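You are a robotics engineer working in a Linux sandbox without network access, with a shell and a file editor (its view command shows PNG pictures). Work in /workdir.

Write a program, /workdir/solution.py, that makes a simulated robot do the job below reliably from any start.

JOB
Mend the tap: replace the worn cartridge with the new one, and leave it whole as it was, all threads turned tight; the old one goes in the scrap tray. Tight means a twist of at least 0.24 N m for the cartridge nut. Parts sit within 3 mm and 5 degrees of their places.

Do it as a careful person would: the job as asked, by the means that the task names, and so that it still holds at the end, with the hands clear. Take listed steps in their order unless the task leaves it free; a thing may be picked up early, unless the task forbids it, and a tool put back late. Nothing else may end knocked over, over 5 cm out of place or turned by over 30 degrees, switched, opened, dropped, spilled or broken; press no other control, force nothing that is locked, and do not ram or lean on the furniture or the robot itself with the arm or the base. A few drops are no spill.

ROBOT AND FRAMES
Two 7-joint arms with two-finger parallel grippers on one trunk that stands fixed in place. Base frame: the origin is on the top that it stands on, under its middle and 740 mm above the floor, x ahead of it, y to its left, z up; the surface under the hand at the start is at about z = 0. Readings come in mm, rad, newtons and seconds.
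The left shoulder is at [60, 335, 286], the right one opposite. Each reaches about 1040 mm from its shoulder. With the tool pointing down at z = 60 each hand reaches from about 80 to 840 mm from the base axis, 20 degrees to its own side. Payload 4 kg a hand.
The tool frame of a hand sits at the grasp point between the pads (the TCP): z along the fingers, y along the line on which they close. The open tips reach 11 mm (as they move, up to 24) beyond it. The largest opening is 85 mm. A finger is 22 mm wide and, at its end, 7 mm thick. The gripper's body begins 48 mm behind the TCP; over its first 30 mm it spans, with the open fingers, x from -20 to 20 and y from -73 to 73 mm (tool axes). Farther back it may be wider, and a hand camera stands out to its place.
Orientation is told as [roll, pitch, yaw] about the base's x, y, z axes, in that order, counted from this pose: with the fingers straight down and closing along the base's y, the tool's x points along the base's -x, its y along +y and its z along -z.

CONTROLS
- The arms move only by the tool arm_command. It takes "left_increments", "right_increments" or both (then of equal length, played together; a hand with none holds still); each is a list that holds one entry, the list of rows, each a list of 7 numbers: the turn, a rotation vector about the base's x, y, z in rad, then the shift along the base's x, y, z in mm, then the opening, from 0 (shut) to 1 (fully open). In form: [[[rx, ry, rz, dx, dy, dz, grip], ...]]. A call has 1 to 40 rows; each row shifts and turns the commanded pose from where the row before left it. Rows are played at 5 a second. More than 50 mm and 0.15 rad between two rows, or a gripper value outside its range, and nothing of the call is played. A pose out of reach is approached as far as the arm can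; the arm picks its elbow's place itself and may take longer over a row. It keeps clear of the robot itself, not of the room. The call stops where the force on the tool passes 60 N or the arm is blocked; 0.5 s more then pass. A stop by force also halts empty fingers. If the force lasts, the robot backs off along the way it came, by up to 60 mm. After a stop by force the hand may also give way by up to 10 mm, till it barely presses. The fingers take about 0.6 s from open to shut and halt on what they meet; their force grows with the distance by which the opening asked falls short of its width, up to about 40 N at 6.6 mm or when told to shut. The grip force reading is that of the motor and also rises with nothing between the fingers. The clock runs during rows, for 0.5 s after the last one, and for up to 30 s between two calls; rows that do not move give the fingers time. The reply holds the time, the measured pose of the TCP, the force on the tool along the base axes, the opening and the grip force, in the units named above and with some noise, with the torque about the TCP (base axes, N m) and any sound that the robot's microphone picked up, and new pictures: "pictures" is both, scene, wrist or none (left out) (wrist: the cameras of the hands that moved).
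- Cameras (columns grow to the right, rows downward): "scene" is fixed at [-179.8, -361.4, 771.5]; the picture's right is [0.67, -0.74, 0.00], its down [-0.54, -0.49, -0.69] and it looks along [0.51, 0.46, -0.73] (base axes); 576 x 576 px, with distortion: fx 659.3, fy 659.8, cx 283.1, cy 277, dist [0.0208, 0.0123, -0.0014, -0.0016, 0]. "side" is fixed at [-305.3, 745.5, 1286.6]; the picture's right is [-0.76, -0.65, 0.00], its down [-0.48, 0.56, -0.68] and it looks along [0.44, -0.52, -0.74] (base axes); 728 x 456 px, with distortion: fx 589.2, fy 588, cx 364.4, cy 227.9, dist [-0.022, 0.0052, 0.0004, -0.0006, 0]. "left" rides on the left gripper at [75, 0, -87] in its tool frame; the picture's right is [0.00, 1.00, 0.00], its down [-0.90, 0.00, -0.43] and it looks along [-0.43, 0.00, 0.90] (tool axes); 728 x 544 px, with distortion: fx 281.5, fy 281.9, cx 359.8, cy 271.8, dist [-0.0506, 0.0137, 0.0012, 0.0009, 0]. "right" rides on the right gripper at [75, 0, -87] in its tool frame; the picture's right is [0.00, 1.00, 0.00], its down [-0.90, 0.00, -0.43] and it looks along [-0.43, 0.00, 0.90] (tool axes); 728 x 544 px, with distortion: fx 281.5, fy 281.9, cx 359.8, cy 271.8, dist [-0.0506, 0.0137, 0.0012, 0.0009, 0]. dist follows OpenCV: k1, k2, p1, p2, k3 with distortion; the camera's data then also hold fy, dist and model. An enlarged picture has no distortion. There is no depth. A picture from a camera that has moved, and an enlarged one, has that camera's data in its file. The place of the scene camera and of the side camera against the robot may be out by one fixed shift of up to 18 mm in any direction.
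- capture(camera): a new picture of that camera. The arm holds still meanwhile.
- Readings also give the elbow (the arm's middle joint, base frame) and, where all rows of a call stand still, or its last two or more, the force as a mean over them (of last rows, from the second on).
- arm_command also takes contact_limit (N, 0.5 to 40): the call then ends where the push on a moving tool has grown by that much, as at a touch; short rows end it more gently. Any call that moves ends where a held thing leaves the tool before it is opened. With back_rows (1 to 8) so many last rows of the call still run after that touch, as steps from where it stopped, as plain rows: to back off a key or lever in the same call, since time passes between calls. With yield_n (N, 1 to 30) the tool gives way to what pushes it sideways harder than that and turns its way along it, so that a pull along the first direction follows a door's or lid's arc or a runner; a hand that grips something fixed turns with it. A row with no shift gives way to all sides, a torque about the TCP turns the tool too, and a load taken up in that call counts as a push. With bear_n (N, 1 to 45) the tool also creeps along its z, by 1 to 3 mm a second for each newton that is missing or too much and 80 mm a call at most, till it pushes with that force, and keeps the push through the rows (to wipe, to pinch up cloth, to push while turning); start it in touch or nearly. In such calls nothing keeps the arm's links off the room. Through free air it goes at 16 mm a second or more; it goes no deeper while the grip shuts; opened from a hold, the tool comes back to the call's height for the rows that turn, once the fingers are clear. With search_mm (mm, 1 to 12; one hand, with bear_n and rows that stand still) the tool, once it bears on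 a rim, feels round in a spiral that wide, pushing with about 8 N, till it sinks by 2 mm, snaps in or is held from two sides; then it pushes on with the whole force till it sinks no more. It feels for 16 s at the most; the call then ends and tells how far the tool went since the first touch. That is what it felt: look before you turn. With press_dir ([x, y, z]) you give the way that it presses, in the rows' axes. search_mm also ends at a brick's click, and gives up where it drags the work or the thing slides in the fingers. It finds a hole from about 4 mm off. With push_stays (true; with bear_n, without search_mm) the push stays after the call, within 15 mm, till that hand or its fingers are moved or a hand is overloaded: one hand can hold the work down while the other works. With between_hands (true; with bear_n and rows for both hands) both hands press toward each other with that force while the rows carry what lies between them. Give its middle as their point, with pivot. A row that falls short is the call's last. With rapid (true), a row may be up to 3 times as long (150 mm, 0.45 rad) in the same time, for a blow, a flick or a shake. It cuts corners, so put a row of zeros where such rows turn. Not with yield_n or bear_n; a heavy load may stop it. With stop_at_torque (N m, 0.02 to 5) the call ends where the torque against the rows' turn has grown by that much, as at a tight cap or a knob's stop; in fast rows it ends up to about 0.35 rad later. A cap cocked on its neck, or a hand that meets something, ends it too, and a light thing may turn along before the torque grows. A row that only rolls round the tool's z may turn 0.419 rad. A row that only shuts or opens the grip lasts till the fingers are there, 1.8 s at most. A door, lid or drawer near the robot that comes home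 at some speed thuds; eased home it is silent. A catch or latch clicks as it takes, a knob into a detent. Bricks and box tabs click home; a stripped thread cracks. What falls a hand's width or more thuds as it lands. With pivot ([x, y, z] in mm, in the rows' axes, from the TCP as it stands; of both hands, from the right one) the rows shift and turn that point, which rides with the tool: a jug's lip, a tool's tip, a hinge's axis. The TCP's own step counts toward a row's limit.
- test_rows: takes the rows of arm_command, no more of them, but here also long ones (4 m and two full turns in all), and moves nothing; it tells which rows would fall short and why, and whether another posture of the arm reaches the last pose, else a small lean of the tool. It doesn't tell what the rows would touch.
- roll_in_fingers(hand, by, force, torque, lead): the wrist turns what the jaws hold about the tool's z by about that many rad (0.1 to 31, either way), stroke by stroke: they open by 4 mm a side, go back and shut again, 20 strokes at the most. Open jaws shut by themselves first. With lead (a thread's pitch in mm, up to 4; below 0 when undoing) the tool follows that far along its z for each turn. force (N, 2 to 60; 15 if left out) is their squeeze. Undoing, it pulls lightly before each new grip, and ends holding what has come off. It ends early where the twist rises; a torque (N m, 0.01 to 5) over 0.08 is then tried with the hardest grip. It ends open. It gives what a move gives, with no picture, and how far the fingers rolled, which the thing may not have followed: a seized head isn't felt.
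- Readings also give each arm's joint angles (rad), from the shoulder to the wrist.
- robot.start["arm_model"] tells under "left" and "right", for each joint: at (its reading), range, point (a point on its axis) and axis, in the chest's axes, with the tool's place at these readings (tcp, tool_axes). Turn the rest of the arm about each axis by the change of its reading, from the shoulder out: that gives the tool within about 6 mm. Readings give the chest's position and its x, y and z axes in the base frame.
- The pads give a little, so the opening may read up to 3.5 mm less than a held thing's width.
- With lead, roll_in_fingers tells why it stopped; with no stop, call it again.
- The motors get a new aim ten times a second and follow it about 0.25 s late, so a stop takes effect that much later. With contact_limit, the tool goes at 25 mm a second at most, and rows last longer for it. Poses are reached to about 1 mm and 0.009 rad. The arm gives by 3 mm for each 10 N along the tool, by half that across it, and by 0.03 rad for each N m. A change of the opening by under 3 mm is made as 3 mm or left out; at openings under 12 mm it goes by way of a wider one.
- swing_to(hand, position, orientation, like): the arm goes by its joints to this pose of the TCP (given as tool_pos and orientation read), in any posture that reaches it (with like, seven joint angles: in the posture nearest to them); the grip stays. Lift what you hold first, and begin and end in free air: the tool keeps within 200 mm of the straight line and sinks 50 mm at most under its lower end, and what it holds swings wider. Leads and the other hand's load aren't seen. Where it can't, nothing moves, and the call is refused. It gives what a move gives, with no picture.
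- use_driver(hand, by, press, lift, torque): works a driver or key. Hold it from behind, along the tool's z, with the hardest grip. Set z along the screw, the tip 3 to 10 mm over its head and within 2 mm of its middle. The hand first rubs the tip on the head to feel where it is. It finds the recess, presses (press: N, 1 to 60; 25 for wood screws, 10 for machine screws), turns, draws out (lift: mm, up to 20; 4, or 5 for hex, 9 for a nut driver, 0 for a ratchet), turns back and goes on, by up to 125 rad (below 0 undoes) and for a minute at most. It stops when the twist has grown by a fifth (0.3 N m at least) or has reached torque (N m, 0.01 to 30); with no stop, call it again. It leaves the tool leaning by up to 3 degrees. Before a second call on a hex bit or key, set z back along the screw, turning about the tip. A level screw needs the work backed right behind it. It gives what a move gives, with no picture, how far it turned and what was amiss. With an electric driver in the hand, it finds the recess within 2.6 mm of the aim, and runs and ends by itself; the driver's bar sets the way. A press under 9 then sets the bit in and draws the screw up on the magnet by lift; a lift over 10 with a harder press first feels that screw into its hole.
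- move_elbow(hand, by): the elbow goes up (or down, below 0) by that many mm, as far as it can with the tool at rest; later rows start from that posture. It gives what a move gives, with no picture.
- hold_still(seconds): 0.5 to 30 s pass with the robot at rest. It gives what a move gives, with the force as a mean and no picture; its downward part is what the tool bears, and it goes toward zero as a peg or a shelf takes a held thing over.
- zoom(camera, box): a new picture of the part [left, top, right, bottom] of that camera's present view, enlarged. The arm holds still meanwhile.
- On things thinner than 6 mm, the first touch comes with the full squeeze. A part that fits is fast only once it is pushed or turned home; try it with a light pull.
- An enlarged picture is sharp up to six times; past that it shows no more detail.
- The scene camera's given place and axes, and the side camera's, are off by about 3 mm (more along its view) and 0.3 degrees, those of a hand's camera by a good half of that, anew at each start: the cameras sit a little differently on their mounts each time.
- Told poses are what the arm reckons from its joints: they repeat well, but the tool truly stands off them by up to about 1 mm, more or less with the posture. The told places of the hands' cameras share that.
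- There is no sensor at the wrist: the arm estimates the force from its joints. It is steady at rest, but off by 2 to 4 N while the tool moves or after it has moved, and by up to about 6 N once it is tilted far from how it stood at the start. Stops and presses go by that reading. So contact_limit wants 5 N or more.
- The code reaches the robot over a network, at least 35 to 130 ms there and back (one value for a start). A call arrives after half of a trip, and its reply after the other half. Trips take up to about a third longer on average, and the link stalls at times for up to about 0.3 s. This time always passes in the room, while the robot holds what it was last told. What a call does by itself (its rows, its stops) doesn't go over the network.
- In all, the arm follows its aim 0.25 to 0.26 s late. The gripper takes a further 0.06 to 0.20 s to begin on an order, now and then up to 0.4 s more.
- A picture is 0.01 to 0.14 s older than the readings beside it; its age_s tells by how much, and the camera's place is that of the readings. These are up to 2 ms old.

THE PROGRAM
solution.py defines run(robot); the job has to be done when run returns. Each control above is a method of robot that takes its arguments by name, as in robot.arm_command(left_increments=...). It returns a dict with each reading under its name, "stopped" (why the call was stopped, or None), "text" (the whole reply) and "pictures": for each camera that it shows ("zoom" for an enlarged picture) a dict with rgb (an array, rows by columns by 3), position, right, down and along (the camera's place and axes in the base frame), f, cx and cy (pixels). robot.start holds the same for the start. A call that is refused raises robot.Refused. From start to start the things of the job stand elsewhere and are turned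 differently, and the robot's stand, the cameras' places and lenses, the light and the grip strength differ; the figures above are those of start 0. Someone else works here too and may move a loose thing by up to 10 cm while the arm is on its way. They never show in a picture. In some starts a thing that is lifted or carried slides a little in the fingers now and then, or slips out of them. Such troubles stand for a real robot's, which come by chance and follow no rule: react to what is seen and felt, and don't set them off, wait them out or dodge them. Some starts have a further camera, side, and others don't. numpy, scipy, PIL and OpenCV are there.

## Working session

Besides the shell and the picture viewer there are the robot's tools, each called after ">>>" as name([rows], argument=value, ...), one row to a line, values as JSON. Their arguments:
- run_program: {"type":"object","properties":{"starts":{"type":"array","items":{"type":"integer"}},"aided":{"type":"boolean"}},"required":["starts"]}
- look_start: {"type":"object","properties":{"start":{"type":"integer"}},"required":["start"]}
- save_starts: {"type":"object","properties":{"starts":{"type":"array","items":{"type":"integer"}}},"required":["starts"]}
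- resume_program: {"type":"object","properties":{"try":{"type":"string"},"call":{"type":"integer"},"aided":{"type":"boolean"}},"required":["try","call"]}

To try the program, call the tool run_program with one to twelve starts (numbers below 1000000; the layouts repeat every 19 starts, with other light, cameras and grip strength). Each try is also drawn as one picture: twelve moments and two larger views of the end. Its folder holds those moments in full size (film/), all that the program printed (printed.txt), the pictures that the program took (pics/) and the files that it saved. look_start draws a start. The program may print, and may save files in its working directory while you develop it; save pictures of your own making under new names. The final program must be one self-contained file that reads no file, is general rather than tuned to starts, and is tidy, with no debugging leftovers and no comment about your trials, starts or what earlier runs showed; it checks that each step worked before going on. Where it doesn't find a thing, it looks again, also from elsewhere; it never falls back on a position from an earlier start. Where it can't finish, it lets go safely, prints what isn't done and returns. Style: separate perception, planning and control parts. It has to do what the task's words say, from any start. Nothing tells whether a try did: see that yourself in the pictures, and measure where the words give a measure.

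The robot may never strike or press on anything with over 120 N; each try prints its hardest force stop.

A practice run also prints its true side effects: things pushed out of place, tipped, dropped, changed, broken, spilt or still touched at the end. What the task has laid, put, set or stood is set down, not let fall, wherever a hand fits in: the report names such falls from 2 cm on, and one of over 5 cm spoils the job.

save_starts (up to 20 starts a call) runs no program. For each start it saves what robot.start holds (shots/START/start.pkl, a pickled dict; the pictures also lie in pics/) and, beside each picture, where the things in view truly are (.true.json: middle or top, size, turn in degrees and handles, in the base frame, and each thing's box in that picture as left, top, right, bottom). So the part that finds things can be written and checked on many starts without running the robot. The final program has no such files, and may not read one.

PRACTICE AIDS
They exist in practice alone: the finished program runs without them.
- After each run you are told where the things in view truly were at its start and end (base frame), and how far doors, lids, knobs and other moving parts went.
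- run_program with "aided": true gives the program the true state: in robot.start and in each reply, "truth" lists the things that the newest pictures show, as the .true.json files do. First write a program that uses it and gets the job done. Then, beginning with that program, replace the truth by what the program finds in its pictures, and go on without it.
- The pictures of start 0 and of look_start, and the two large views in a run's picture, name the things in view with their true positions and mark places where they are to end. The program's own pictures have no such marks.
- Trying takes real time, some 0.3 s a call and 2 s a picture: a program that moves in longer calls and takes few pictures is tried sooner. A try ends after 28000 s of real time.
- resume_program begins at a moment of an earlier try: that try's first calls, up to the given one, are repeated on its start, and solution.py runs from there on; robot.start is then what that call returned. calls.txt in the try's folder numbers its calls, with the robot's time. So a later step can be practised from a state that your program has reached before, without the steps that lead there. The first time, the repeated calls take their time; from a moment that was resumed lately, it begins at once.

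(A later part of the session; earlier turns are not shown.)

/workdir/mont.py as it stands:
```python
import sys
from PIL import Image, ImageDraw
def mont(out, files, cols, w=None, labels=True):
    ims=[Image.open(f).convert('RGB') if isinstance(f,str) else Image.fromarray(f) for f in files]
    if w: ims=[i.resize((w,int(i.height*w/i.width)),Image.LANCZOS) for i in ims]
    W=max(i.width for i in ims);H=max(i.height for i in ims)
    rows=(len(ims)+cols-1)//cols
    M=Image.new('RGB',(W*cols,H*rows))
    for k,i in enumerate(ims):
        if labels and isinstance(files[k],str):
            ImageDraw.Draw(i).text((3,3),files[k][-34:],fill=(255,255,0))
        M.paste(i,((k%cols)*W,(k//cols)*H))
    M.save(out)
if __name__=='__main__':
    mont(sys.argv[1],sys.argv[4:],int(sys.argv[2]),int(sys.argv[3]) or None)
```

View /workdir/m.png

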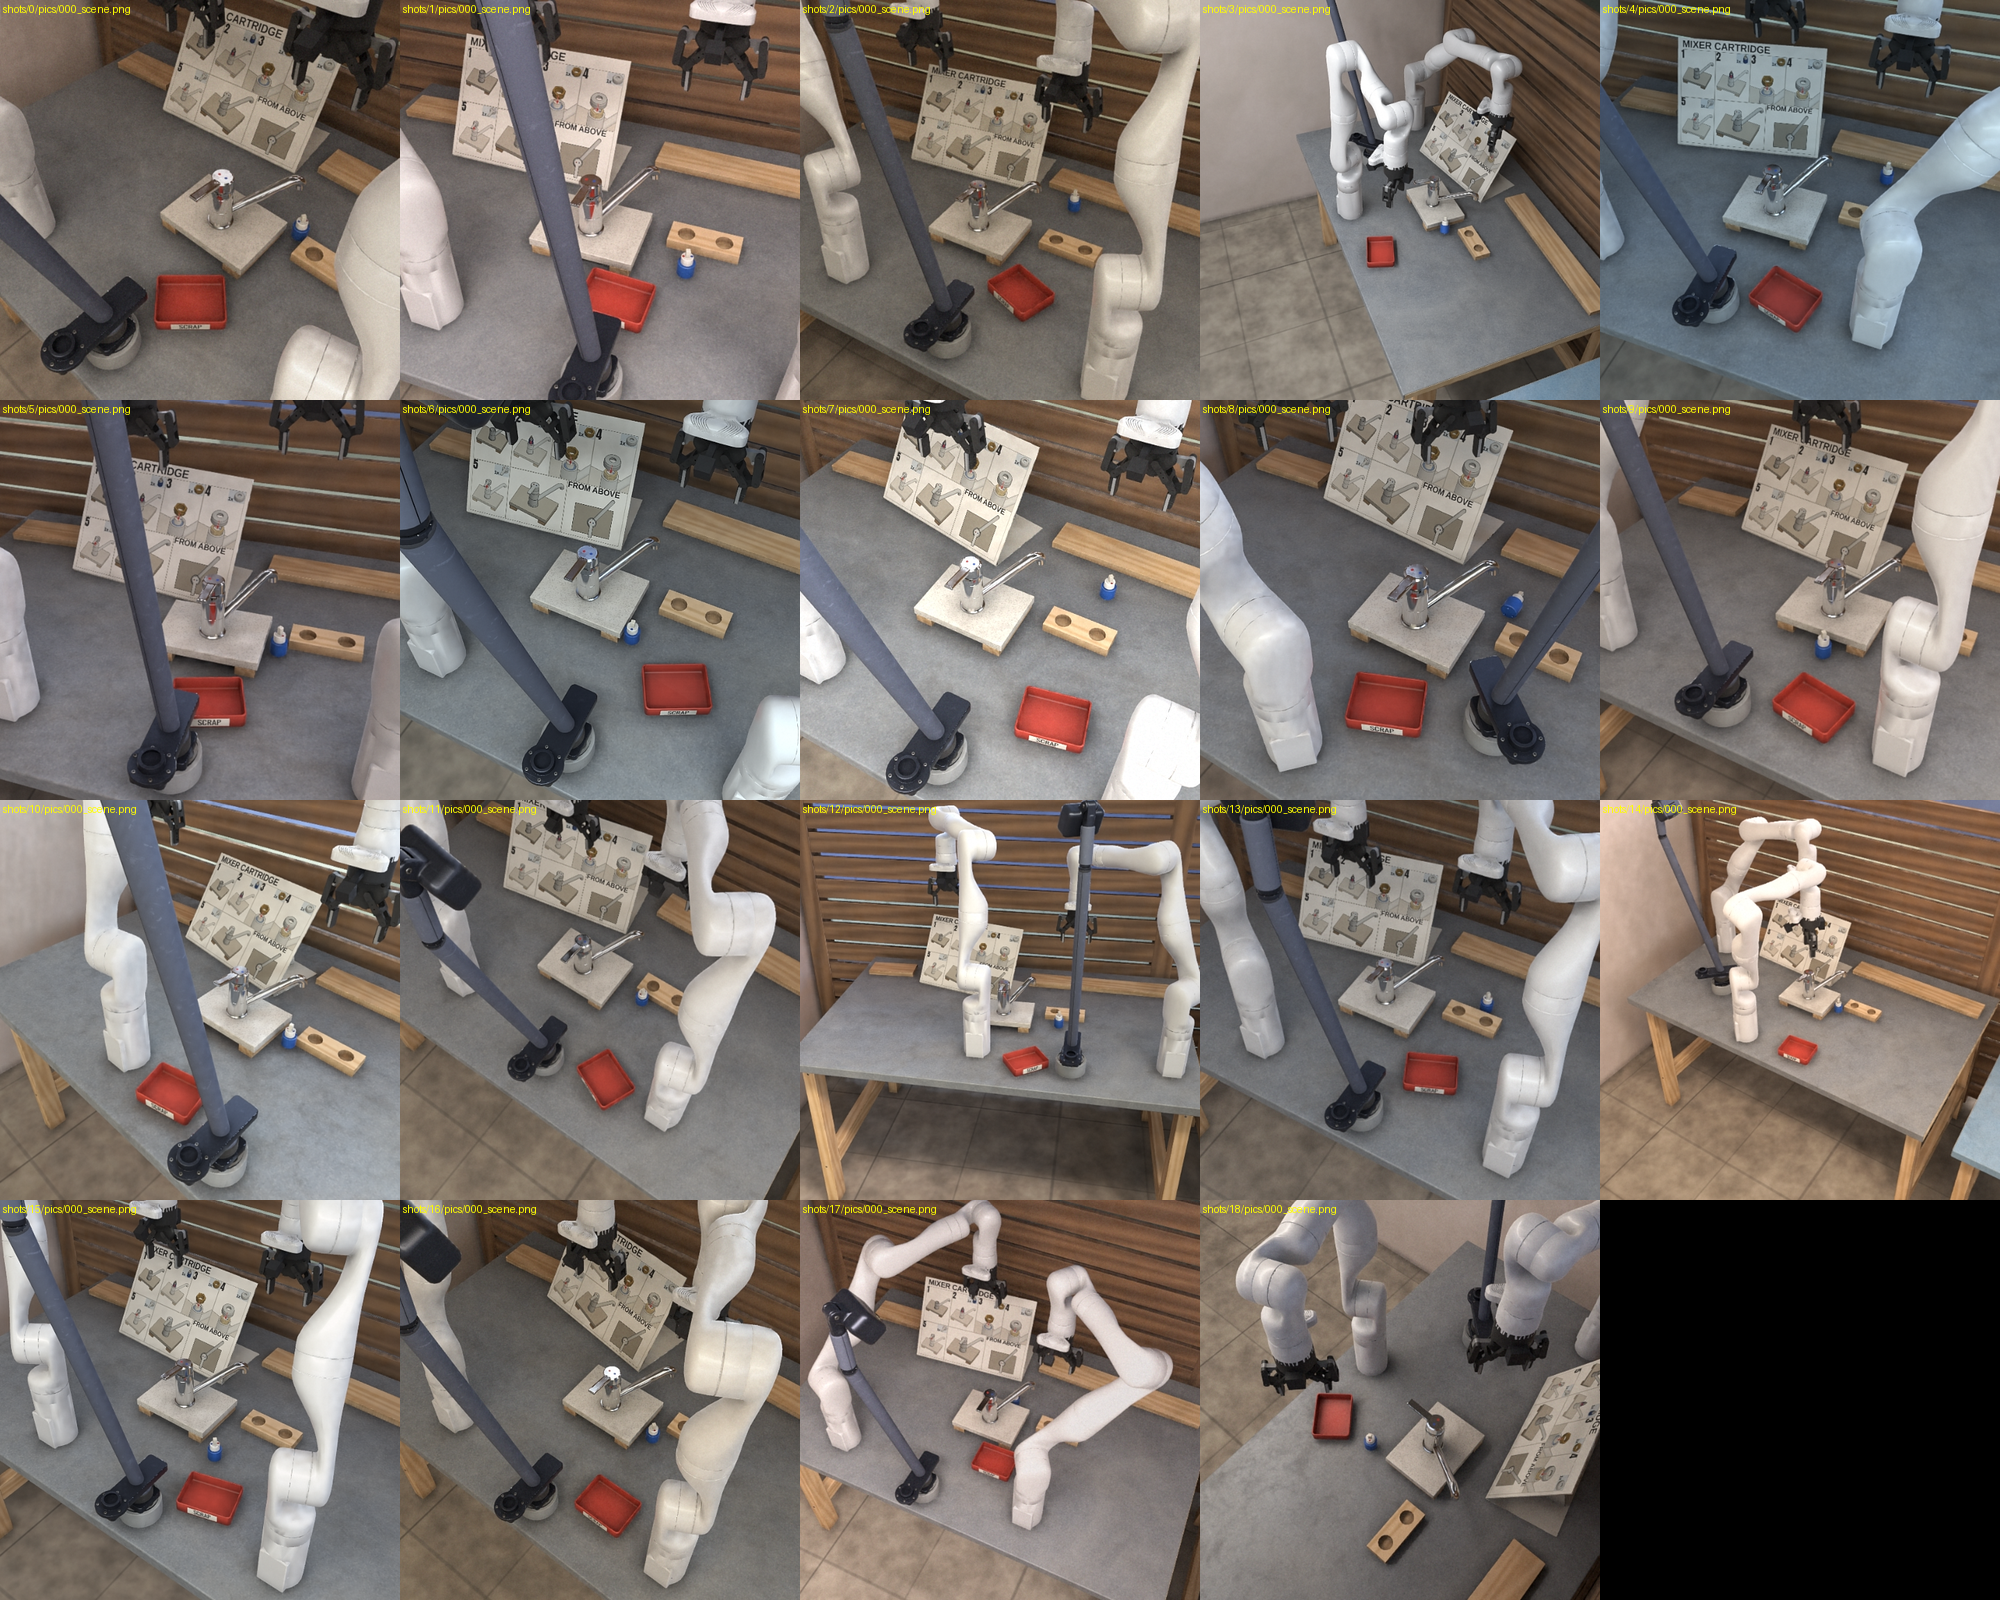

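View /workdir/m2.png

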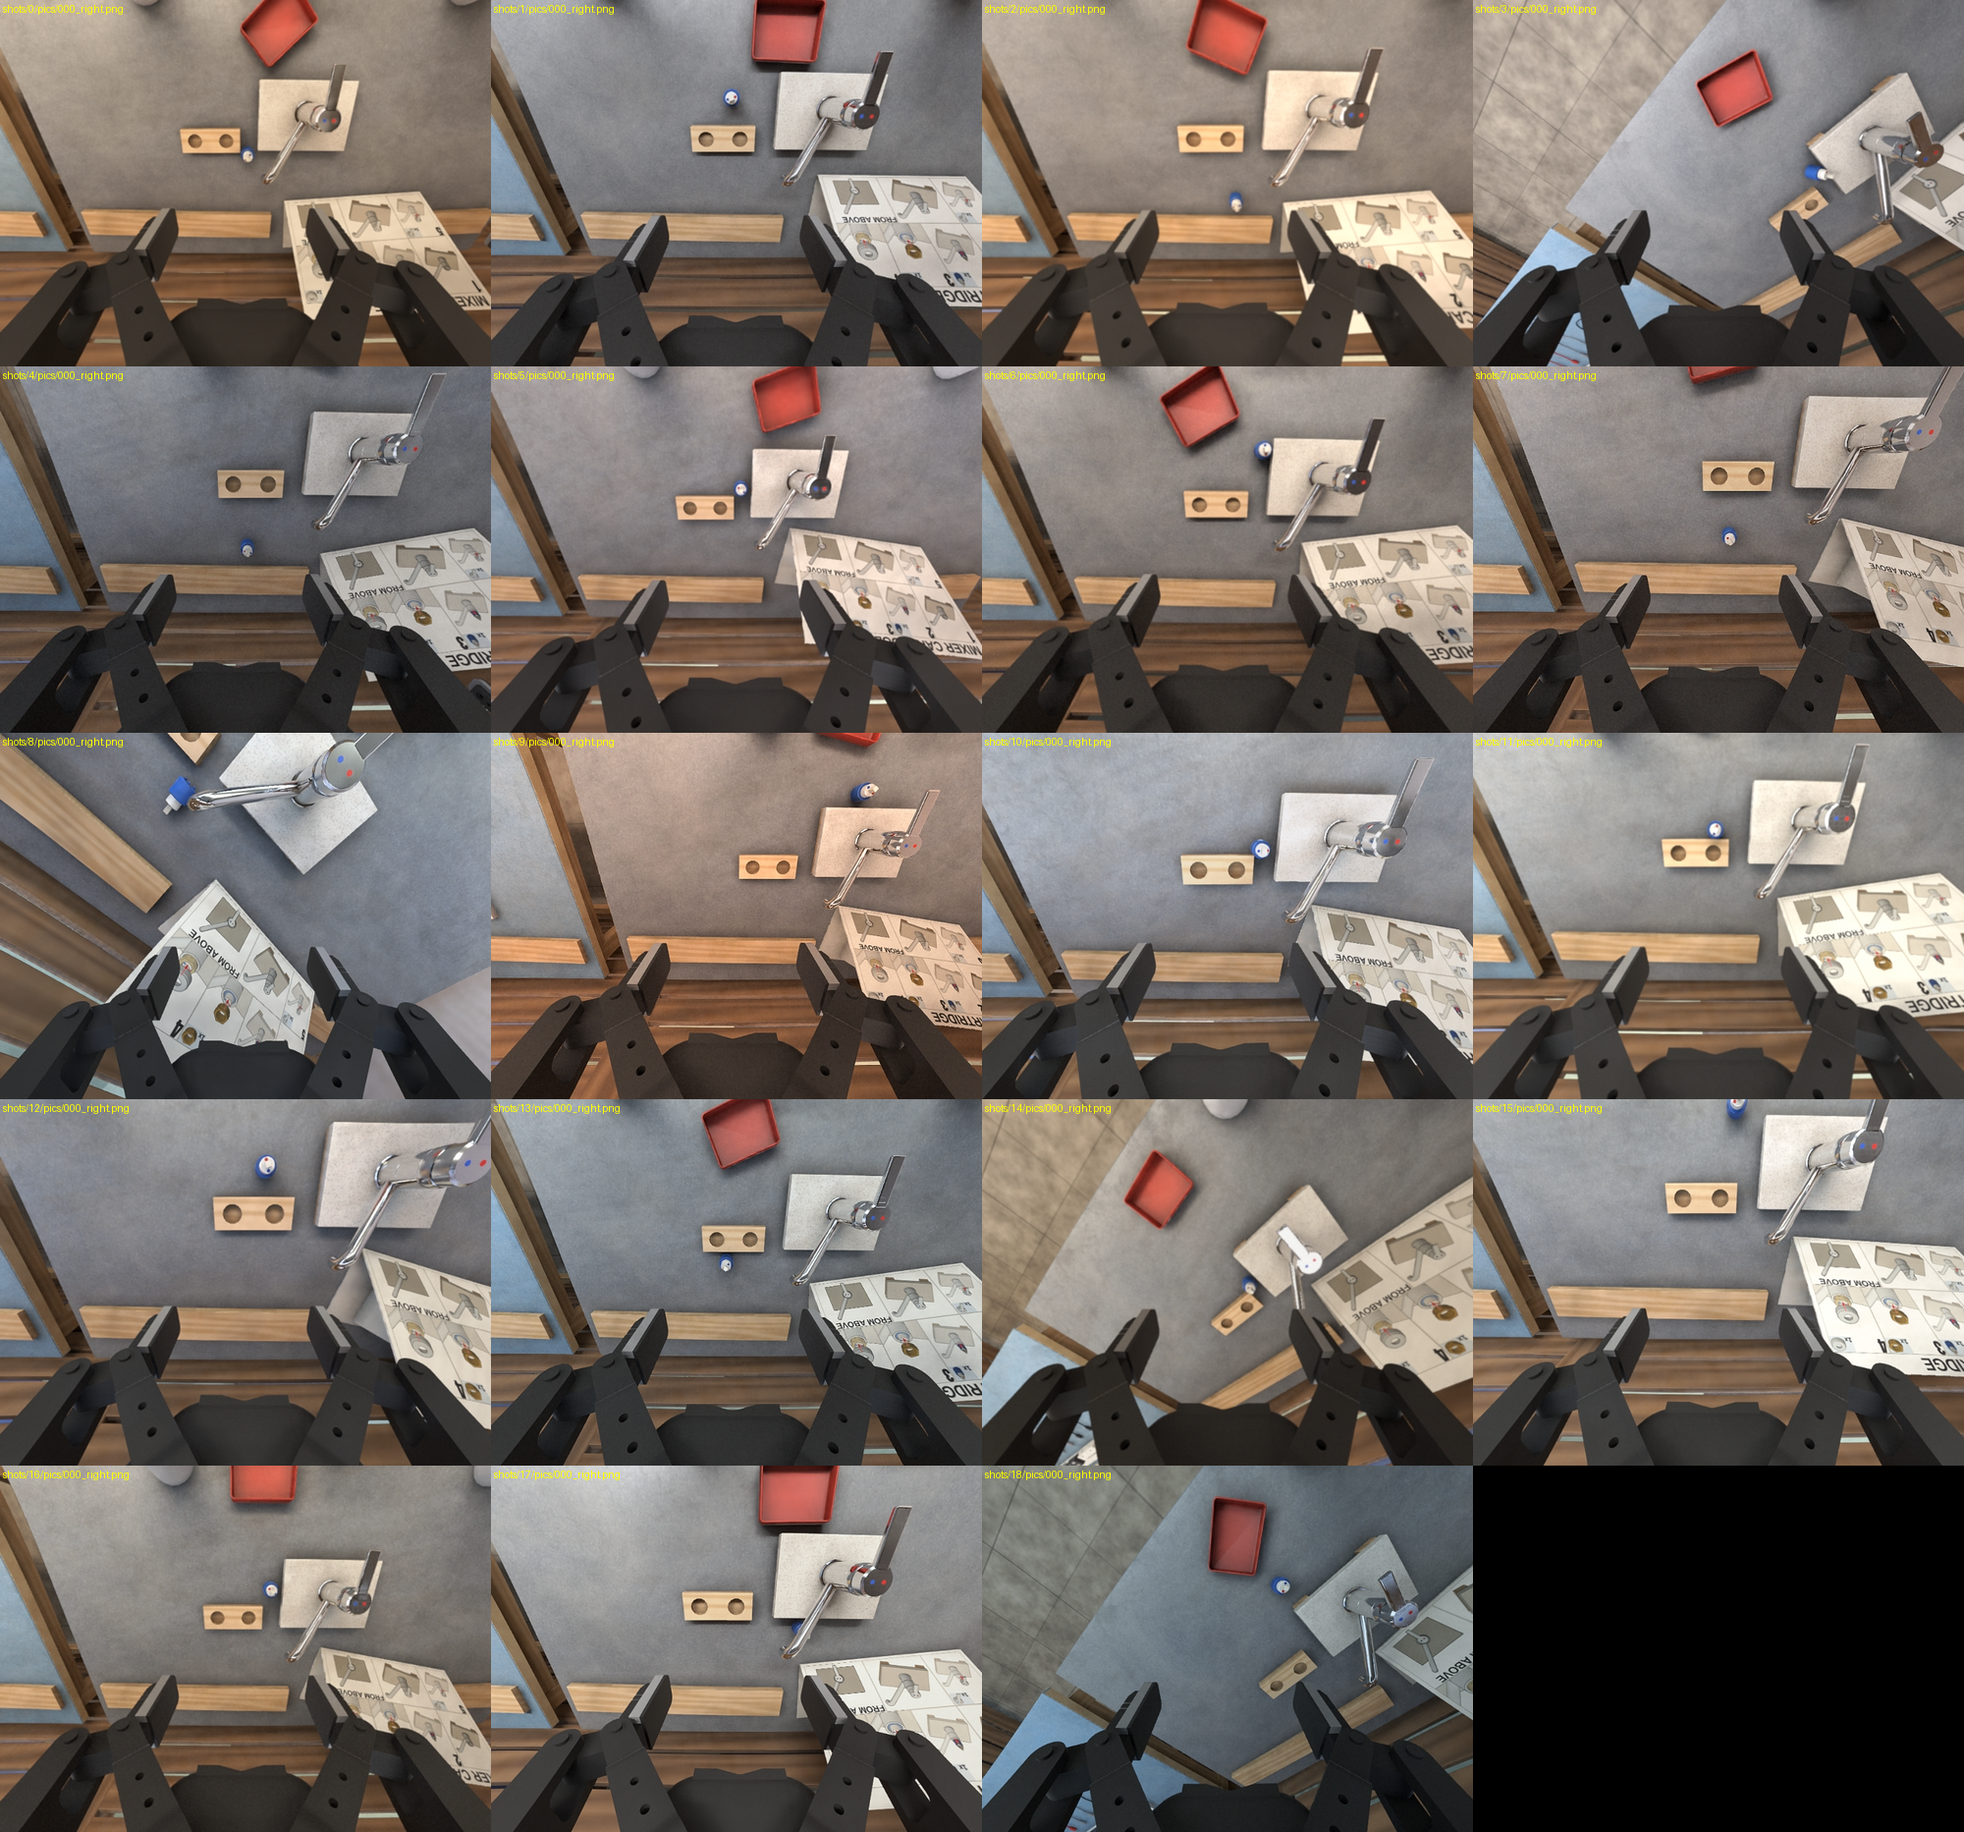

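```bash
cd /workdir; cat > solution.py <<'E'
import numpy as np
def proj(p,X):
    d=np.array(X)-p['position']; z=d@p['along']
    return p['cx']+p['f']*(d@p['right'])/z, p['cy']+p['f']*(d@p['down'])/z, z
def run(robot):
    t={k['name']:k for k in robot.start['truth']}
    print(t['new cartridge'])
    for c in ['scene','right','left','side']:
        p=robot.start['pictures'][c]
        u,v,z=proj(p,t['new cartridge']['centre'])
        h=max(70*p['f']/z,45)
        try:
            r=robot.zoom(camera=c,box=[int(u-h),int(v-h),int(u+h),int(v+h)])
            print(c,r['text'],r['pictures']['zoom']['rgb'].shape)
        except robot.Refused as e: print(c,e)
E
```

```text
(no output)
```

>>> run_program(starts=[3,8,17], aided=true)

```text
start 3: the program ran to its end; ended at 0 s after 4 calls; force stops 0; side effects: none; picture: runs/003_start3/film.png
truly, at the start (base frame, mm): new cartridge middle [441.0, -275.0, 34.0], turned 19.0 degrees; dome cover middle [354.0, -184.0, 134.0], turned -45.0 degrees; tap lever middle [331.0, -206.0, 160.0], turned -45.0 degrees; scrap top [264.0, -486.0, 4.0], turned -63.0 degrees; leaflet middle [390.0, 123.0, 133.0], turned -31.0 degrees; scrap tray middle [264.0, -486.0, 15.0], turned -63.0 degrees
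truly, at the end (base frame, mm): new cartridge middle [441.0, -275.0, 34.0], turned 19.0 degrees; dome cover middle [354.0, -184.0, 134.0], turned -45.0 degrees; tap lever middle [331.0, -206.0, 160.0], turned -45.0 degrees; scrap top [264.0, -486.0, 4.0], turned -63.0 degrees; leaflet middle [390.0, 123.0, 133.0], turned -31.0 degrees; scrap tray middle [264.0, -486.0, 15.0], turned -63.0 degrees
{'name': 'new cartridge', 'centre': [441.0, -275.0, 34.0], 'size': [35.0, 35.0, 68.0], 'yaw': 19.0, 'tilt': 29, 'foot_top_z': [-4.0, 73.0]}
scene 6.40 times; it has an f, cx and cy of its own (576, 576, 3)
right 5.90 times; it has an f, cx and cy of its own (543, 728, 3)
left 4.08 times; it has an f, cx and cy of its own (543, 728, 3)
side 5.02 times; it has an f, cx and cy of its own (453, 728, 3)

start 8: the program ran to its end; ended at 0 s after 4 calls; force stops 0; side effects: none; picture: runs/003_start8/film.png
truly, at the start (base frame, mm): new cartridge middle [250.0, -147.0, 17.0], turned -138.0 degrees; dome cover middle [240.0, 71.0, 134.0], turned -135.0 degrees; tap lever middle [218.0, 93.0, 160.0], turned -135.0 degrees; scrap top [84.0, 164.0, 4.0], turned -114.0 degrees; leaflet middle [623.0, -31.0, 133.0], turned -141.0 degrees
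truly, at the end (base frame, mm): new cartridge middle [250.0, -147.0, 17.0], turned -138.0 degrees; dome cover middle [240.0, 71.0, 134.0], turned -135.0 degrees; tap lever middle [218.0, 93.0, 160.0], turned -135.0 degrees; scrap top [84.0, 164.0, 4.0], turned -114.0 degrees; leaflet middle [623.0, -31.0, 133.0], turned -141.0 degrees
{'name': 'new cartridge', 'centre': [250.0, -147.0, 17.0], 'size': [35.0, 35.0, 68.0], 'yaw': -138.0, 'tilt': 90, 'foot_top_z': [-3.0, 38.0]}
scene 5.82 times; it has an f, cx and cy of its own (576, 576, 3)
right 4.11 times; it has an f, cx and cy of its own (543, 728, 3)
left 5.63 times; it has an f, cx and cy of its own (543, 728, 3)
side 5.03 times; it has an f, cx and cy of its own (453, 728, 3)

start 17: the program ran to its end; ended at 1 s after 4 calls; force stops 0; side effects: none; picture: runs/003_start17/film.png
truly, at the start (base frame, mm): new cartridge middle [441.0, -120.0, 34.0], turned -93.0 degrees; dome cover middle [320.0, -80.0, 134.0], turned -90.0 degrees; tap lever middle [289.0, -80.0, 160.0], turned -90.0 degrees; scrap top [181.0, -165.0, 4.0], turned -88.0 degrees; leaflet middle [616.0, 118.0, 133.0], turned -84.0 degrees; scrap tray middle [181.0, -165.0, 15.0], turned -88.0 degrees
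truly, at the end (base frame, mm): new cartridge middle [441.0, -120.0, 34.0], turned -93.0 degrees; dome cover middle [320.0, -80.0, 134.0], turned -90.0 degrees; tap lever middle [289.0, -80.0, 160.0], turned -90.0 degrees; scrap top [181.0, -165.0, 4.0], turned -88.0 degrees; leaflet middle [616.0, 118.0, 133.0], turned -84.0 degrees; scrap tray middle [181.0, -165.0, 15.0], turned -88.0 degrees
{'name': 'new cartridge', 'centre': [441.0, -120.0, 34.0], 'size': [35.0, 35.0, 68.0], 'yaw': -93.0, 'tilt': 0, 'foot_top_z': [0.0, 68.0]}
scene 6.40 times; it has an f, cx and cy of its own (576, 576, 3)
right 5.76 times; it has an f, cx and cy of its own (543, 728, 3)
left 4.51 times; it has an f, cx and cy of its own (543, 728, 3)
side 5.03 times; it has an f, cx and cy of its own (453, 728, 3)
```

```bash
cd /workdir; python3 mont.py m.png 4 420 runs/003_start{3,8,17}/pics/00[1-4]_zoom.png
```

```text
(no output)
```

View /workdir/m.png

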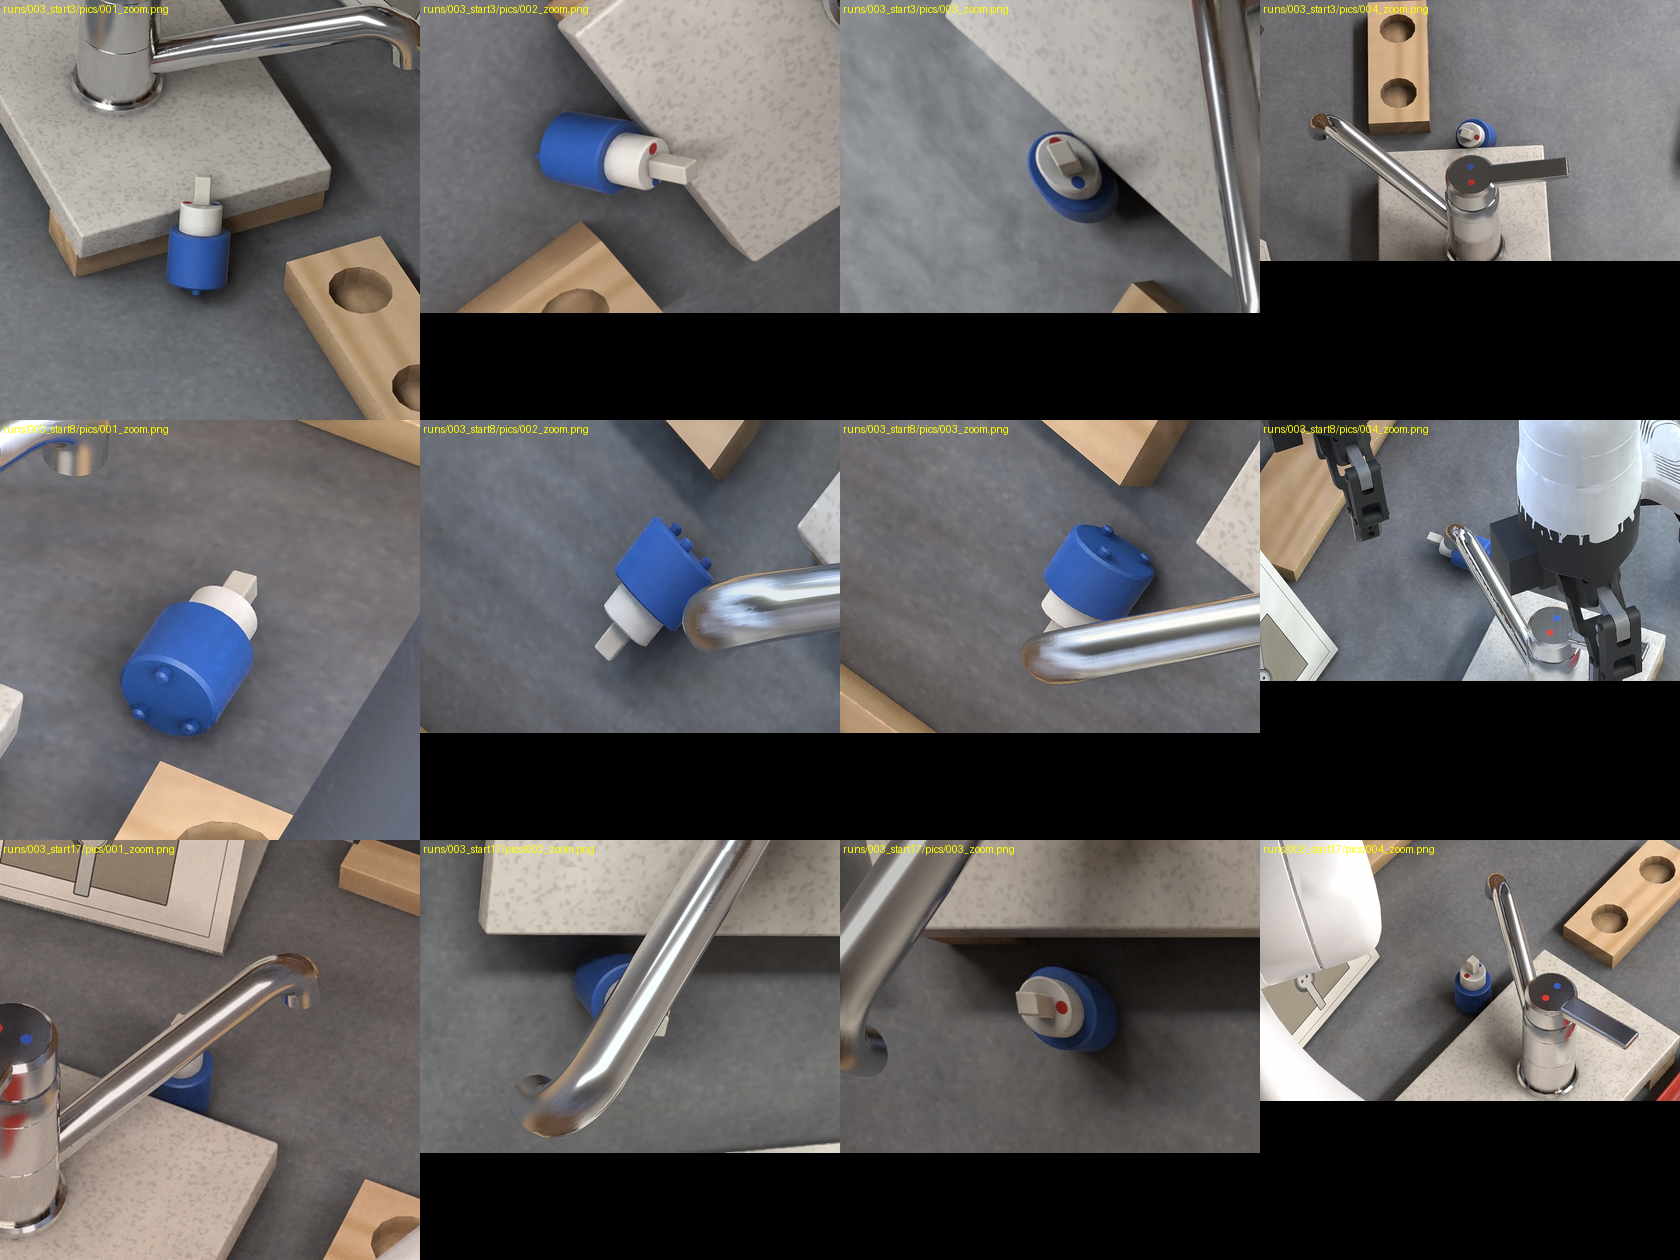

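```bash
cd /workdir; mkdir -p dev; cat > dev/lib0.py <<'E'
import numpy as np, pickle
from scipy.spatial.transform import Rotation as Rot
np.set_printoptions(precision=2, suppress=True, linewidth=200)
R0=np.diag([-1.,1,-1])
def down(yaw): return Rot.from_euler('z',yaw).as_matrix()@R0
class Arm:
    def __init__(s,robot,side,grip=None):
        s.robot=robot; s.side=side; s.r=robot.start; s.grip=1.0 if grip is None else grip
    def get(s,k): return np.array(s.r[s.side+'_'+k],float)
    @property
    def pos(s): return s.get('tool_pos')
    @property
    def R(s): return Rot.from_euler('xyz',s.get('orientation')).as_matrix()@R0
    def show(s,tag=''):
        print(tag,'t',s.r['t'],'p',s.pos,'o',np.degrees(s.get('orientation')),'F',s.get('wrist_force'),'M',s.r[s.side+'_moment'],'w',s.get('gripper_width'),'gf',s.get('gripper_force'),'q7',s.get('joint angles')[6],'stop',s.r['stopped'])
        ex=[l for l in s.r['text'].split('\n') if not l.startswith(('left_','right_','t:','chest'))]
        if ex: print('     ',ex)
    def rows(s,rows,tag='',**kw):
        for i in range(0,len(rows),40):
            s.r=s.robot.arm_command(**{s.side+'_increments':[[[float(x) for x in r] for r in rows[i:i+40]]]},**kw)
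            if s.r['stopped']: break
        s.show(tag); return s.r
    def go(s,pos=None,R=None,grip=None,step=30,astep=0.14,hold=0,tag='',**kw):
        pos=s.pos if pos is None else np.array(pos,float); R=s.R if R is None else R
        if grip is not None: s.grip=grip
        d=pos-s.pos; w=Rot.from_matrix(R@s.R.T).as_rotvec()
        n=max(1,int(np.ceil(max(np.linalg.norm(d)/step,np.linalg.norm(w)/astep))))
        return s.rows([[*(w/n),*(d/n),s.grip]]*n+[[0]*6+[s.grip]]*hold,tag,**kw)
    def by(s,d=(0,0,0),w=(0,0,0),n=1,hold=0,tag='',**kw):
        return s.rows([[*(np.array(w)/n),*(np.array(d)/n),s.grip]]*n+[[0]*6+[s.grip]]*hold,tag,**kw)
    def jaw(s,mm,tag='jaw',**kw):
        s.grip=min(1,mm/85); return s.rows([[0]*6+[s.grip]],tag,**kw)
    def call(s,name,tag='',**kw):
        s.r=getattr(s.robot,name)(**kw); s.show(tag or name); return s.r
    def cam(s):
        return s.robot.capture(camera=s.side)['pictures'][s.side]
def proj(p,X):
    d=np.array(X)-p['position']; z=d@p['along']
    x,y=(d@p['right'])/z,(d@p['down'])/z
    k=p.get('dist',[0]*5); r2=x*x+y*y; g=1+k[0]*r2+k[1]*r2*r2
    return p['cx']+p['f']*x*g, p['cy']+p['f']*y*g, z
def zoom(robot,c,X,rad,p=None):
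    p=p or robot.capture(camera=c)['pictures'][c]
    u,v,z=proj(p,X); H,W=p['rgb'].shape[:2]
    h=max(rad*p['f']/z,H/12); w=h*W/H
    r=robot.zoom(camera=c,box=[int(u-w),int(v-h),int(u+w),int(v+h)])
    if 'truth' in r: print('truth',[t for t in r['truth'] if t['name'] not in('leaflet','scrap','pine offcut','scrap tray')])
    return r['pictures']['zoom']
E
cat > mk.sh <<'E'
#!/bin/bash
cat dev/lib0.py - > solution.py
E
chmod +x mk.sh
./mk.sh <<'E'
def run(robot):
    a=Arm(robot,'right'); l=Arm(robot,'left'); S=robot.start['pictures']
    l.go([300,400,400])
    a.go([320,20,230],down(0))
    a.go([320,20,230],down(0))
    a.by(hold=2)
    zoom(robot,'right',[320,20,170],40)
    a.jaw(62)
    a.go([320,20,166],step=15)
    a.jaw(0)
    a.by(hold=3)
    zoom(robot,'scene',[320,20,150],60,S['scene'])
    for i in range(6):
        a.by([0,0,3],n=2,hold=2,tag='pull')
    a.by([0,0,30],n=3,hold=2,tag='pull')
    zoom(robot,'scene',[320,20,150],60,S['scene'])
    zoom(robot,'right',[320,20,150],60)
E
```

```text
(no output)
```

>>> run_program(starts=[0], aided=true)

```text
start 0: the program ran to its end; ended at 25 s after 21 calls; force stops 0; side effects: tp lever is still touched; picture: runs/004_start0/film.png
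truly, at the start (base frame, mm): new cartridge middle [424.0, -115.0, 34.0], turned 140.0 degrees; dome cover middle [320.0, 20.0, 134.0], turned -90.0 degrees; tap lever middle [289.0, 20.0, 160.0], turned -90.0 degrees; scrap top [146.0, -55.0, 4.0], turned -48.0 degrees; leaflet middle [658.0, 216.0, 133.0], turned -86.0 degrees
truly, at the end (base frame, mm): new cartridge middle [424.0, -115.0, 34.0], turned 140.0 degrees; dome cover middle [320.0, 20.0, 134.0], turned -90.0 degrees; tap lever middle [289.0, 20.0, 208.0], turned -90.0 degrees; worn cartridge middle [320.0, 20.0, 121.0], turned -90.0 degrees; scrap top [146.0, -55.0, 4.0], turned -48.0 degrees; scrap tray middle [146.0, -55.0, 15.0], turned -48.0 degrees; leaflet middle [658.0, 216.0, 133.0], turned -86.0 degrees
.0, 108.0, 32.0], 'yaw': -90.0, 'tilt': 0, 'foot_top_z': [144.0, 176.0]}]
pull t 16.0 p [319.6  20.3 165.8] o [0.17 0.11 0.  ] F [-1.6  4.4 -7.4] M [0.06, -0.04, -0.12] w 44.7 gf 39.6 q7 1.946 stop None
      ["right joints allow a turn about the tool's z of: [6.283, -1.92]"]
pull t 17.4 p [320.1  19.7 171.1] o [0.11 0.   0.  ] F [-0.1  2.5 -2.5] M [-0.46, 0.21, -0.13] w 44.7 gf 39.2 q7 1.951 stop None
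      ["right joints allow a turn about the tool's z of: [6.283, -1.92]", 'heard: pop']
pull t 18.8 p [320.1  19.6 174. ] o [0.11 0.   0.  ] F [-1.5  0.6 -1.8] M [-0.14, 0.05, -0.17] w 44.7 gf 39.6 q7 1.953 stop None
      ["right joints allow a turn about the tool's z of: [6.283, -1.92]"]
pull t 20.2 p [320.2  19.8 177.1] o [0.11 0.   0.  ] F [-0.2  1.4 -3.1] M [-0.29, 0.28, -0.06] w 44.7 gf 39.7 q7 1.955 stop None
      ["right joints allow a turn about the tool's z of: [6.283, -1.92]"]
pull t 21.7 p [320.2  19.4 180.9] o [0.11 0.   0.  ] F [-1.5  0.3 -2.1] M [-0.11, -0.01, -0.02] w 44.7 gf 39.5 q7 1.958 stop None
      ["right joints allow a turn about the tool's z of: [6.283, -1.92]"]
pull t 23.1 p [320.2  19.5 183.5] o [0.11 0.   0.  ] F [-1.2  0.2 -0.9] M [-0.07, -0.06, 0.07] w 44.7 gf 39.8 q7 1.96 stop None
      ["right joints allow a turn about the tool's z of: [6.283, -1.92]"]
pull t 24.7 p [320.1  19.9 213.8] o [0.11 0.   0.  ] F [-0.8  0.5 -2.3] M [-0.18, 0.09, 0.02] w 44.7 gf 39.5 q7 1.981 stop None
      ["right joints allow a turn about the tool's z of: [6.283, -1.92]"]
truth [{'name': 'new cartridge', 'centre': [424.0, -115.0, 34.0], 'size': [35.0, 35.0, 68.0], 'yaw': 140.0, 'tilt': 0, 'foot_top_z': [0.0, 68.0]}, {'name': 'dome cover', 'centre': [320.0, 20.0, 134.0], 'size': [48.0, 48.0, 18.0], 'yaw': -90.0, 'tilt': 0, 'foot_top_z': [125.0, 144.0]}, {'name': 'tap lever', 'centre': [289.0, 20.0, 208.0], 'size': [45.0, 108.0, 32.0], 'yaw': -90.0, 'tilt': 0, 'foot_top_z': [192.0, 224.0]}, {'name': 'worn cartridge', 'centre': [320.0, 20.0, 121.0], 'size': [35.0, 35.0, 68.0], 'yaw': -90.0, 'tilt': 0, 'foot_top_z': [87.0, 155.0]}]
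truth [{'name': 'new cartridge', 'centre': [424.0, -115.0, 34.0], 'size': [35.0, 35.0, 68.0], 'yaw': 140.0, 'tilt': 0, 'foot_top_z': [0.0, 68.0]}, {'name': 'dome cover', 'centre': [320.0, 20.0, 134.0], 'size': [48.0, 48.0, 18.0], 'yaw': -90.0, 'tilt': 0, 'foot_top_z': [125.0, 144.0]}, {'name': 'tap lever', 'centre': [289.0, 20.0, 208.0], 'size': [45.0, 108.0, 32.0], 'yaw': -90.0, 'tilt': 0, 'foot_top_z': [192.0, 224.0]}]
```

```bash
cd /workdir; head -22 runs/004_start0/printed.txt | cut -c1-250; cat runs/004_start0/calls.txt | cut -c1-200; python3 mont.py m.png 4 480 runs/004_start0/pics/*_zoom.png; ls runs/004_start0/pics
```

```text
 t 3.9 p [300.1 400.2 399.8] o [-0.34 -0.17  0.  ] F [ 2.3  1.4 -1.2] M [-0.03, 0.42, 0.24] w 85.3 gf 0.0 q7 3.06 stop None
      ["left joints allow a turn about the tool's z of: [0.873, -6.283]"]
 t 6.3 p [320.   20.3 229.5] o [0. 0. 0.] F [-0.2 -0.6  0. ] M [0.12, 0.16, -0.04] w 85.3 gf 0.1 q7 1.995 stop None
      ["right joints allow a turn about the tool's z of: [6.283, -1.92]"]
 t 7.1 p [320.   20.2 231.1] o [0.11 0.   0.  ] F [-1.  -0.3  0.4] M [0.01, 0.01, 0.0] w 85.3 gf 0.1 q7 1.997 stop None
      ["right joints allow a turn about the tool's z of: [6.283, -1.92]"]
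 t 8.3 p [320.1  20.2 230.8] o [0.11 0.   0.  ] F [-1.  -0.3  0.3] M [0.01, 0.02, 0.0] w 85.3 gf 0.0 q7 1.997 stop None
      ["right joints allow a turn about the tool's z of: [6.283, -1.92]"]
truth [{'name': 'new cartridge', 'centre': [424.0, -115.0, 34.0], 'size': [35.0, 35.0, 68.0], 'yaw': 140.0, 'tilt': 0, 'foot_top_z': [0.0, 68.0]}, {'name': 'dome cover', 'centre': [320.0, 20.0, 134.0], 'size': [48.0, 48.0, 18.0], 'yaw': -90.0, 'tilt'
jaw t 9.7 p [320.1  20.2 230.8] o [0.11 0.   0.  ] F [-1.  -0.3  0.3] M [0.01, 0.01, 0.0] w 61.9 gf 0.0 q7 1.997 stop None
      ["right joints allow a turn about the tool's z of: [6.283, -1.92]"]
 t 11.3 p [320.1  19.9 165.9] o [0. 0. 0.] F [ 0.2  2.4 -0.5] M [-0.39, 0.25, 0.02] w 62.4 gf 0.1 q7 1.946 stop None
      ["right joints allow a turn about the tool's z of: [6.283, -1.92]"]
jaw t 13.1 p [319.6  20.3 165.8] o [0.11 0.   0.  ] F [-2.5  2.7 -1.1] M [-0.01, 0.0, -0.11] w 44.7 gf 39.3 q7 1.944 stop None
      ["right joints allow a turn about the tool's z of: [6.283, -1.92]"]
 t 14.5 p [319.6  20.3 165.8] o [0.11 0.   0.  ] F [-2.5  2.8 -1.1] M [-0.01, 0.01, -0.11] w 44.7 gf 39.4 q7 1.944 stop None
      ["right joints allow a turn about the tool's z of: [6.283, -1.92]"]
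truth [{'name': 'new cartridge', 'centre': [424.0, -115.0, 34.0], 'size': [35.0, 35.0, 68.0], 'yaw': 140.0, 'tilt': 0, 'foot_top_z': [0.0, 68.0]}, {'name': 'dome cover', 'centre': [320.0, 20.0, 134.0], 'size': [48.0, 48.0, 18.0], 'yaw': -90.0, 'tilt'
pull t 16.0 p [319.6  20.3 165.8] o [0.17 0.11 0.  ] F [-1.6  4.4 -7.4] M [0.06, -0.04, -0.12] w 44.7 gf 39.6 q7 1.946 stop None
      ["right joints allow a turn about the tool's z of: [6.283, -1.92]"]
pull t 17.4 p [320.1  19.7 171.1] o [0.11 0.   0.  ] F [-0.1  2.5 -2.5] M [-0.46, 0.21, -0.13] w 44.7 gf 39.2 q7 1.951 stop None
      ["right joints allow a turn about the tool's z of: [6.283, -1.92]", 'heard: pop']
1 3.9 s arm_command
2 6.3 s arm_command
3 7.1 s arm_command
4 8.3 s arm_command
5 8.4 s capture
6 8.5 s zoom
7 9.7 s arm_command
8 11.3 s arm_command
9 13.1 s arm_command
10 14.5 s arm_command
11 14.6 s zoom
12 16.0 s arm_command
13 17.4 s arm_command
14 18.8 s arm_command
15 20.2 s arm_command
16 21.7 s arm_command
17 23.1 s arm_command
18 24.7 s arm_command
19 24.8 s zoom
20 24.9 s capture
21 25.0 s zoom
000_left.json
000_left.png
000_right.json
000_right.png
000_scene.json
000_scene.png
000_side.json
000_side.png
006_right.json
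006_right.png
007_zoom.json
007_zoom.png
013_zoom.json
013_zoom.png
023_zoom.json
023_zoom.png
024_right.json
024_right.png
025_zoom.json
025_zoom.png
```

View /workdir/m.png

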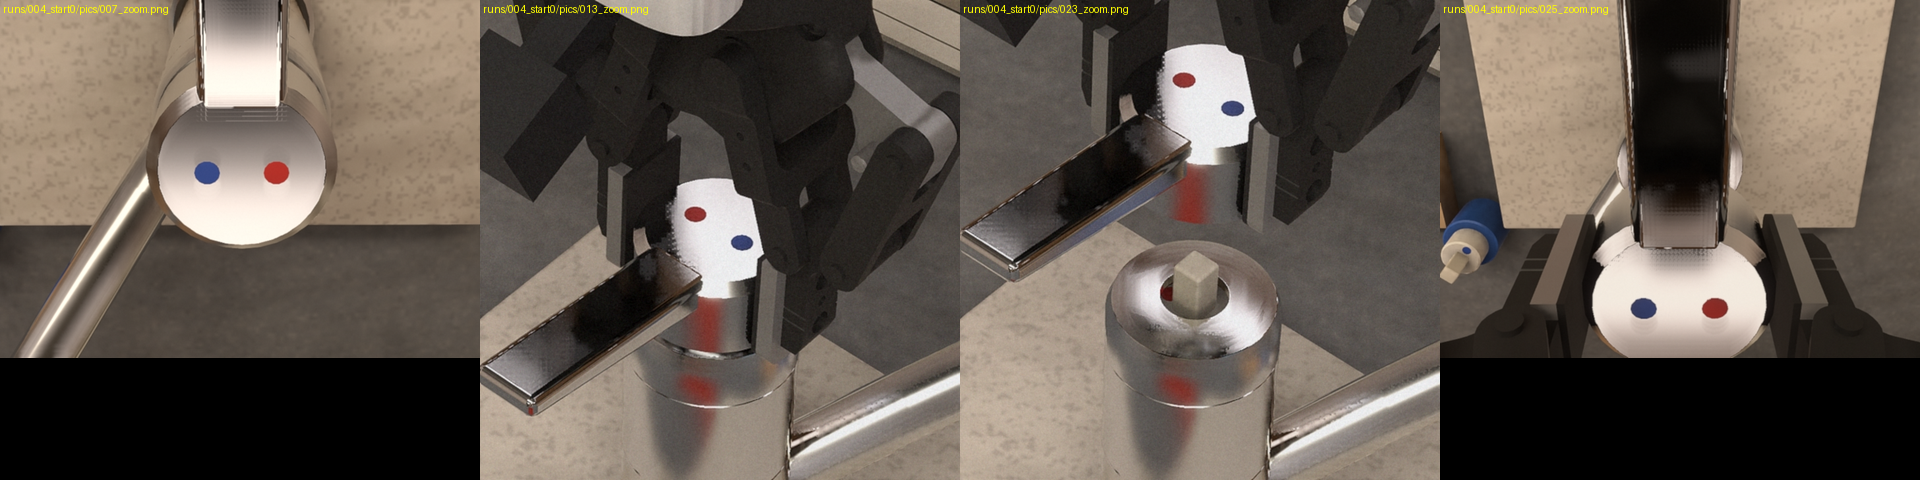

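```bash
cd /workdir; python3 - <<'E'
s=open('dev/lib0.py').read()
s=s.replace("if not l.startswith(('left_','right_','t:','chest'))]","if not l.startswith(('left_','right_','t:','chest')) and 'joints allow' not in l]")
s=s.replace("""print('truth',[t for t in r['truth'] if t['name'] not in('leaflet','scrap','pine offcut','scrap tray')])""","""ptruth(r)""")
s+='''
def ptruth(r):
    print('   truth:','; '.join(f"{t['name']} {t['centre']} y{t['yaw']} t{t['tilt']} z{t['foot_top_z']}"+(f" s{t['size']}" if 'nut' in t['name'] else '') for t in r['truth'] if t['name'] not in('leaflet','scrap','pine offcut','scrap tray')))
'''
open('dev/lib0.py','w').write(s)
E
./mk.sh <<'E'
def run(robot):
    a=Arm(robot,'right',0); l=Arm(robot,'left')
    a.go([320,20,260])
    a.go([300,-300,260])
    a.go([300,-300,35])
    a.by([0,0,-20],n=10,contact_limit=5,tag='touch')
    zoom(robot,'side',[300,-300,20],80)
    a.jaw(62)
    a.by([0,0,80],n=4)
    zoom(robot,'right',[290,-300,20],70)
    a.go([300,-300,230])
    a.go([320,20,200])
    zoom(robot,'right',[320,20,144],35)
    a.go([320,20,146],step=15)
    a.jaw(0)
    zoom(robot,'scene',[320,20,140],60)
    a.by([0,0,3],n=2,hold=2,tag='pull')
    a.by([0,0,3],n=2,hold=2,tag='pull')
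    a.by([0,0,-6],n=2,hold=2,tag='back')
    for i in range(4):
        a.by(w=[0,0,.1],n=2,hold=2,tag='turn')
    zoom(robot,'scene',[320,20,140],60)
E
```

```text
(no output)
```

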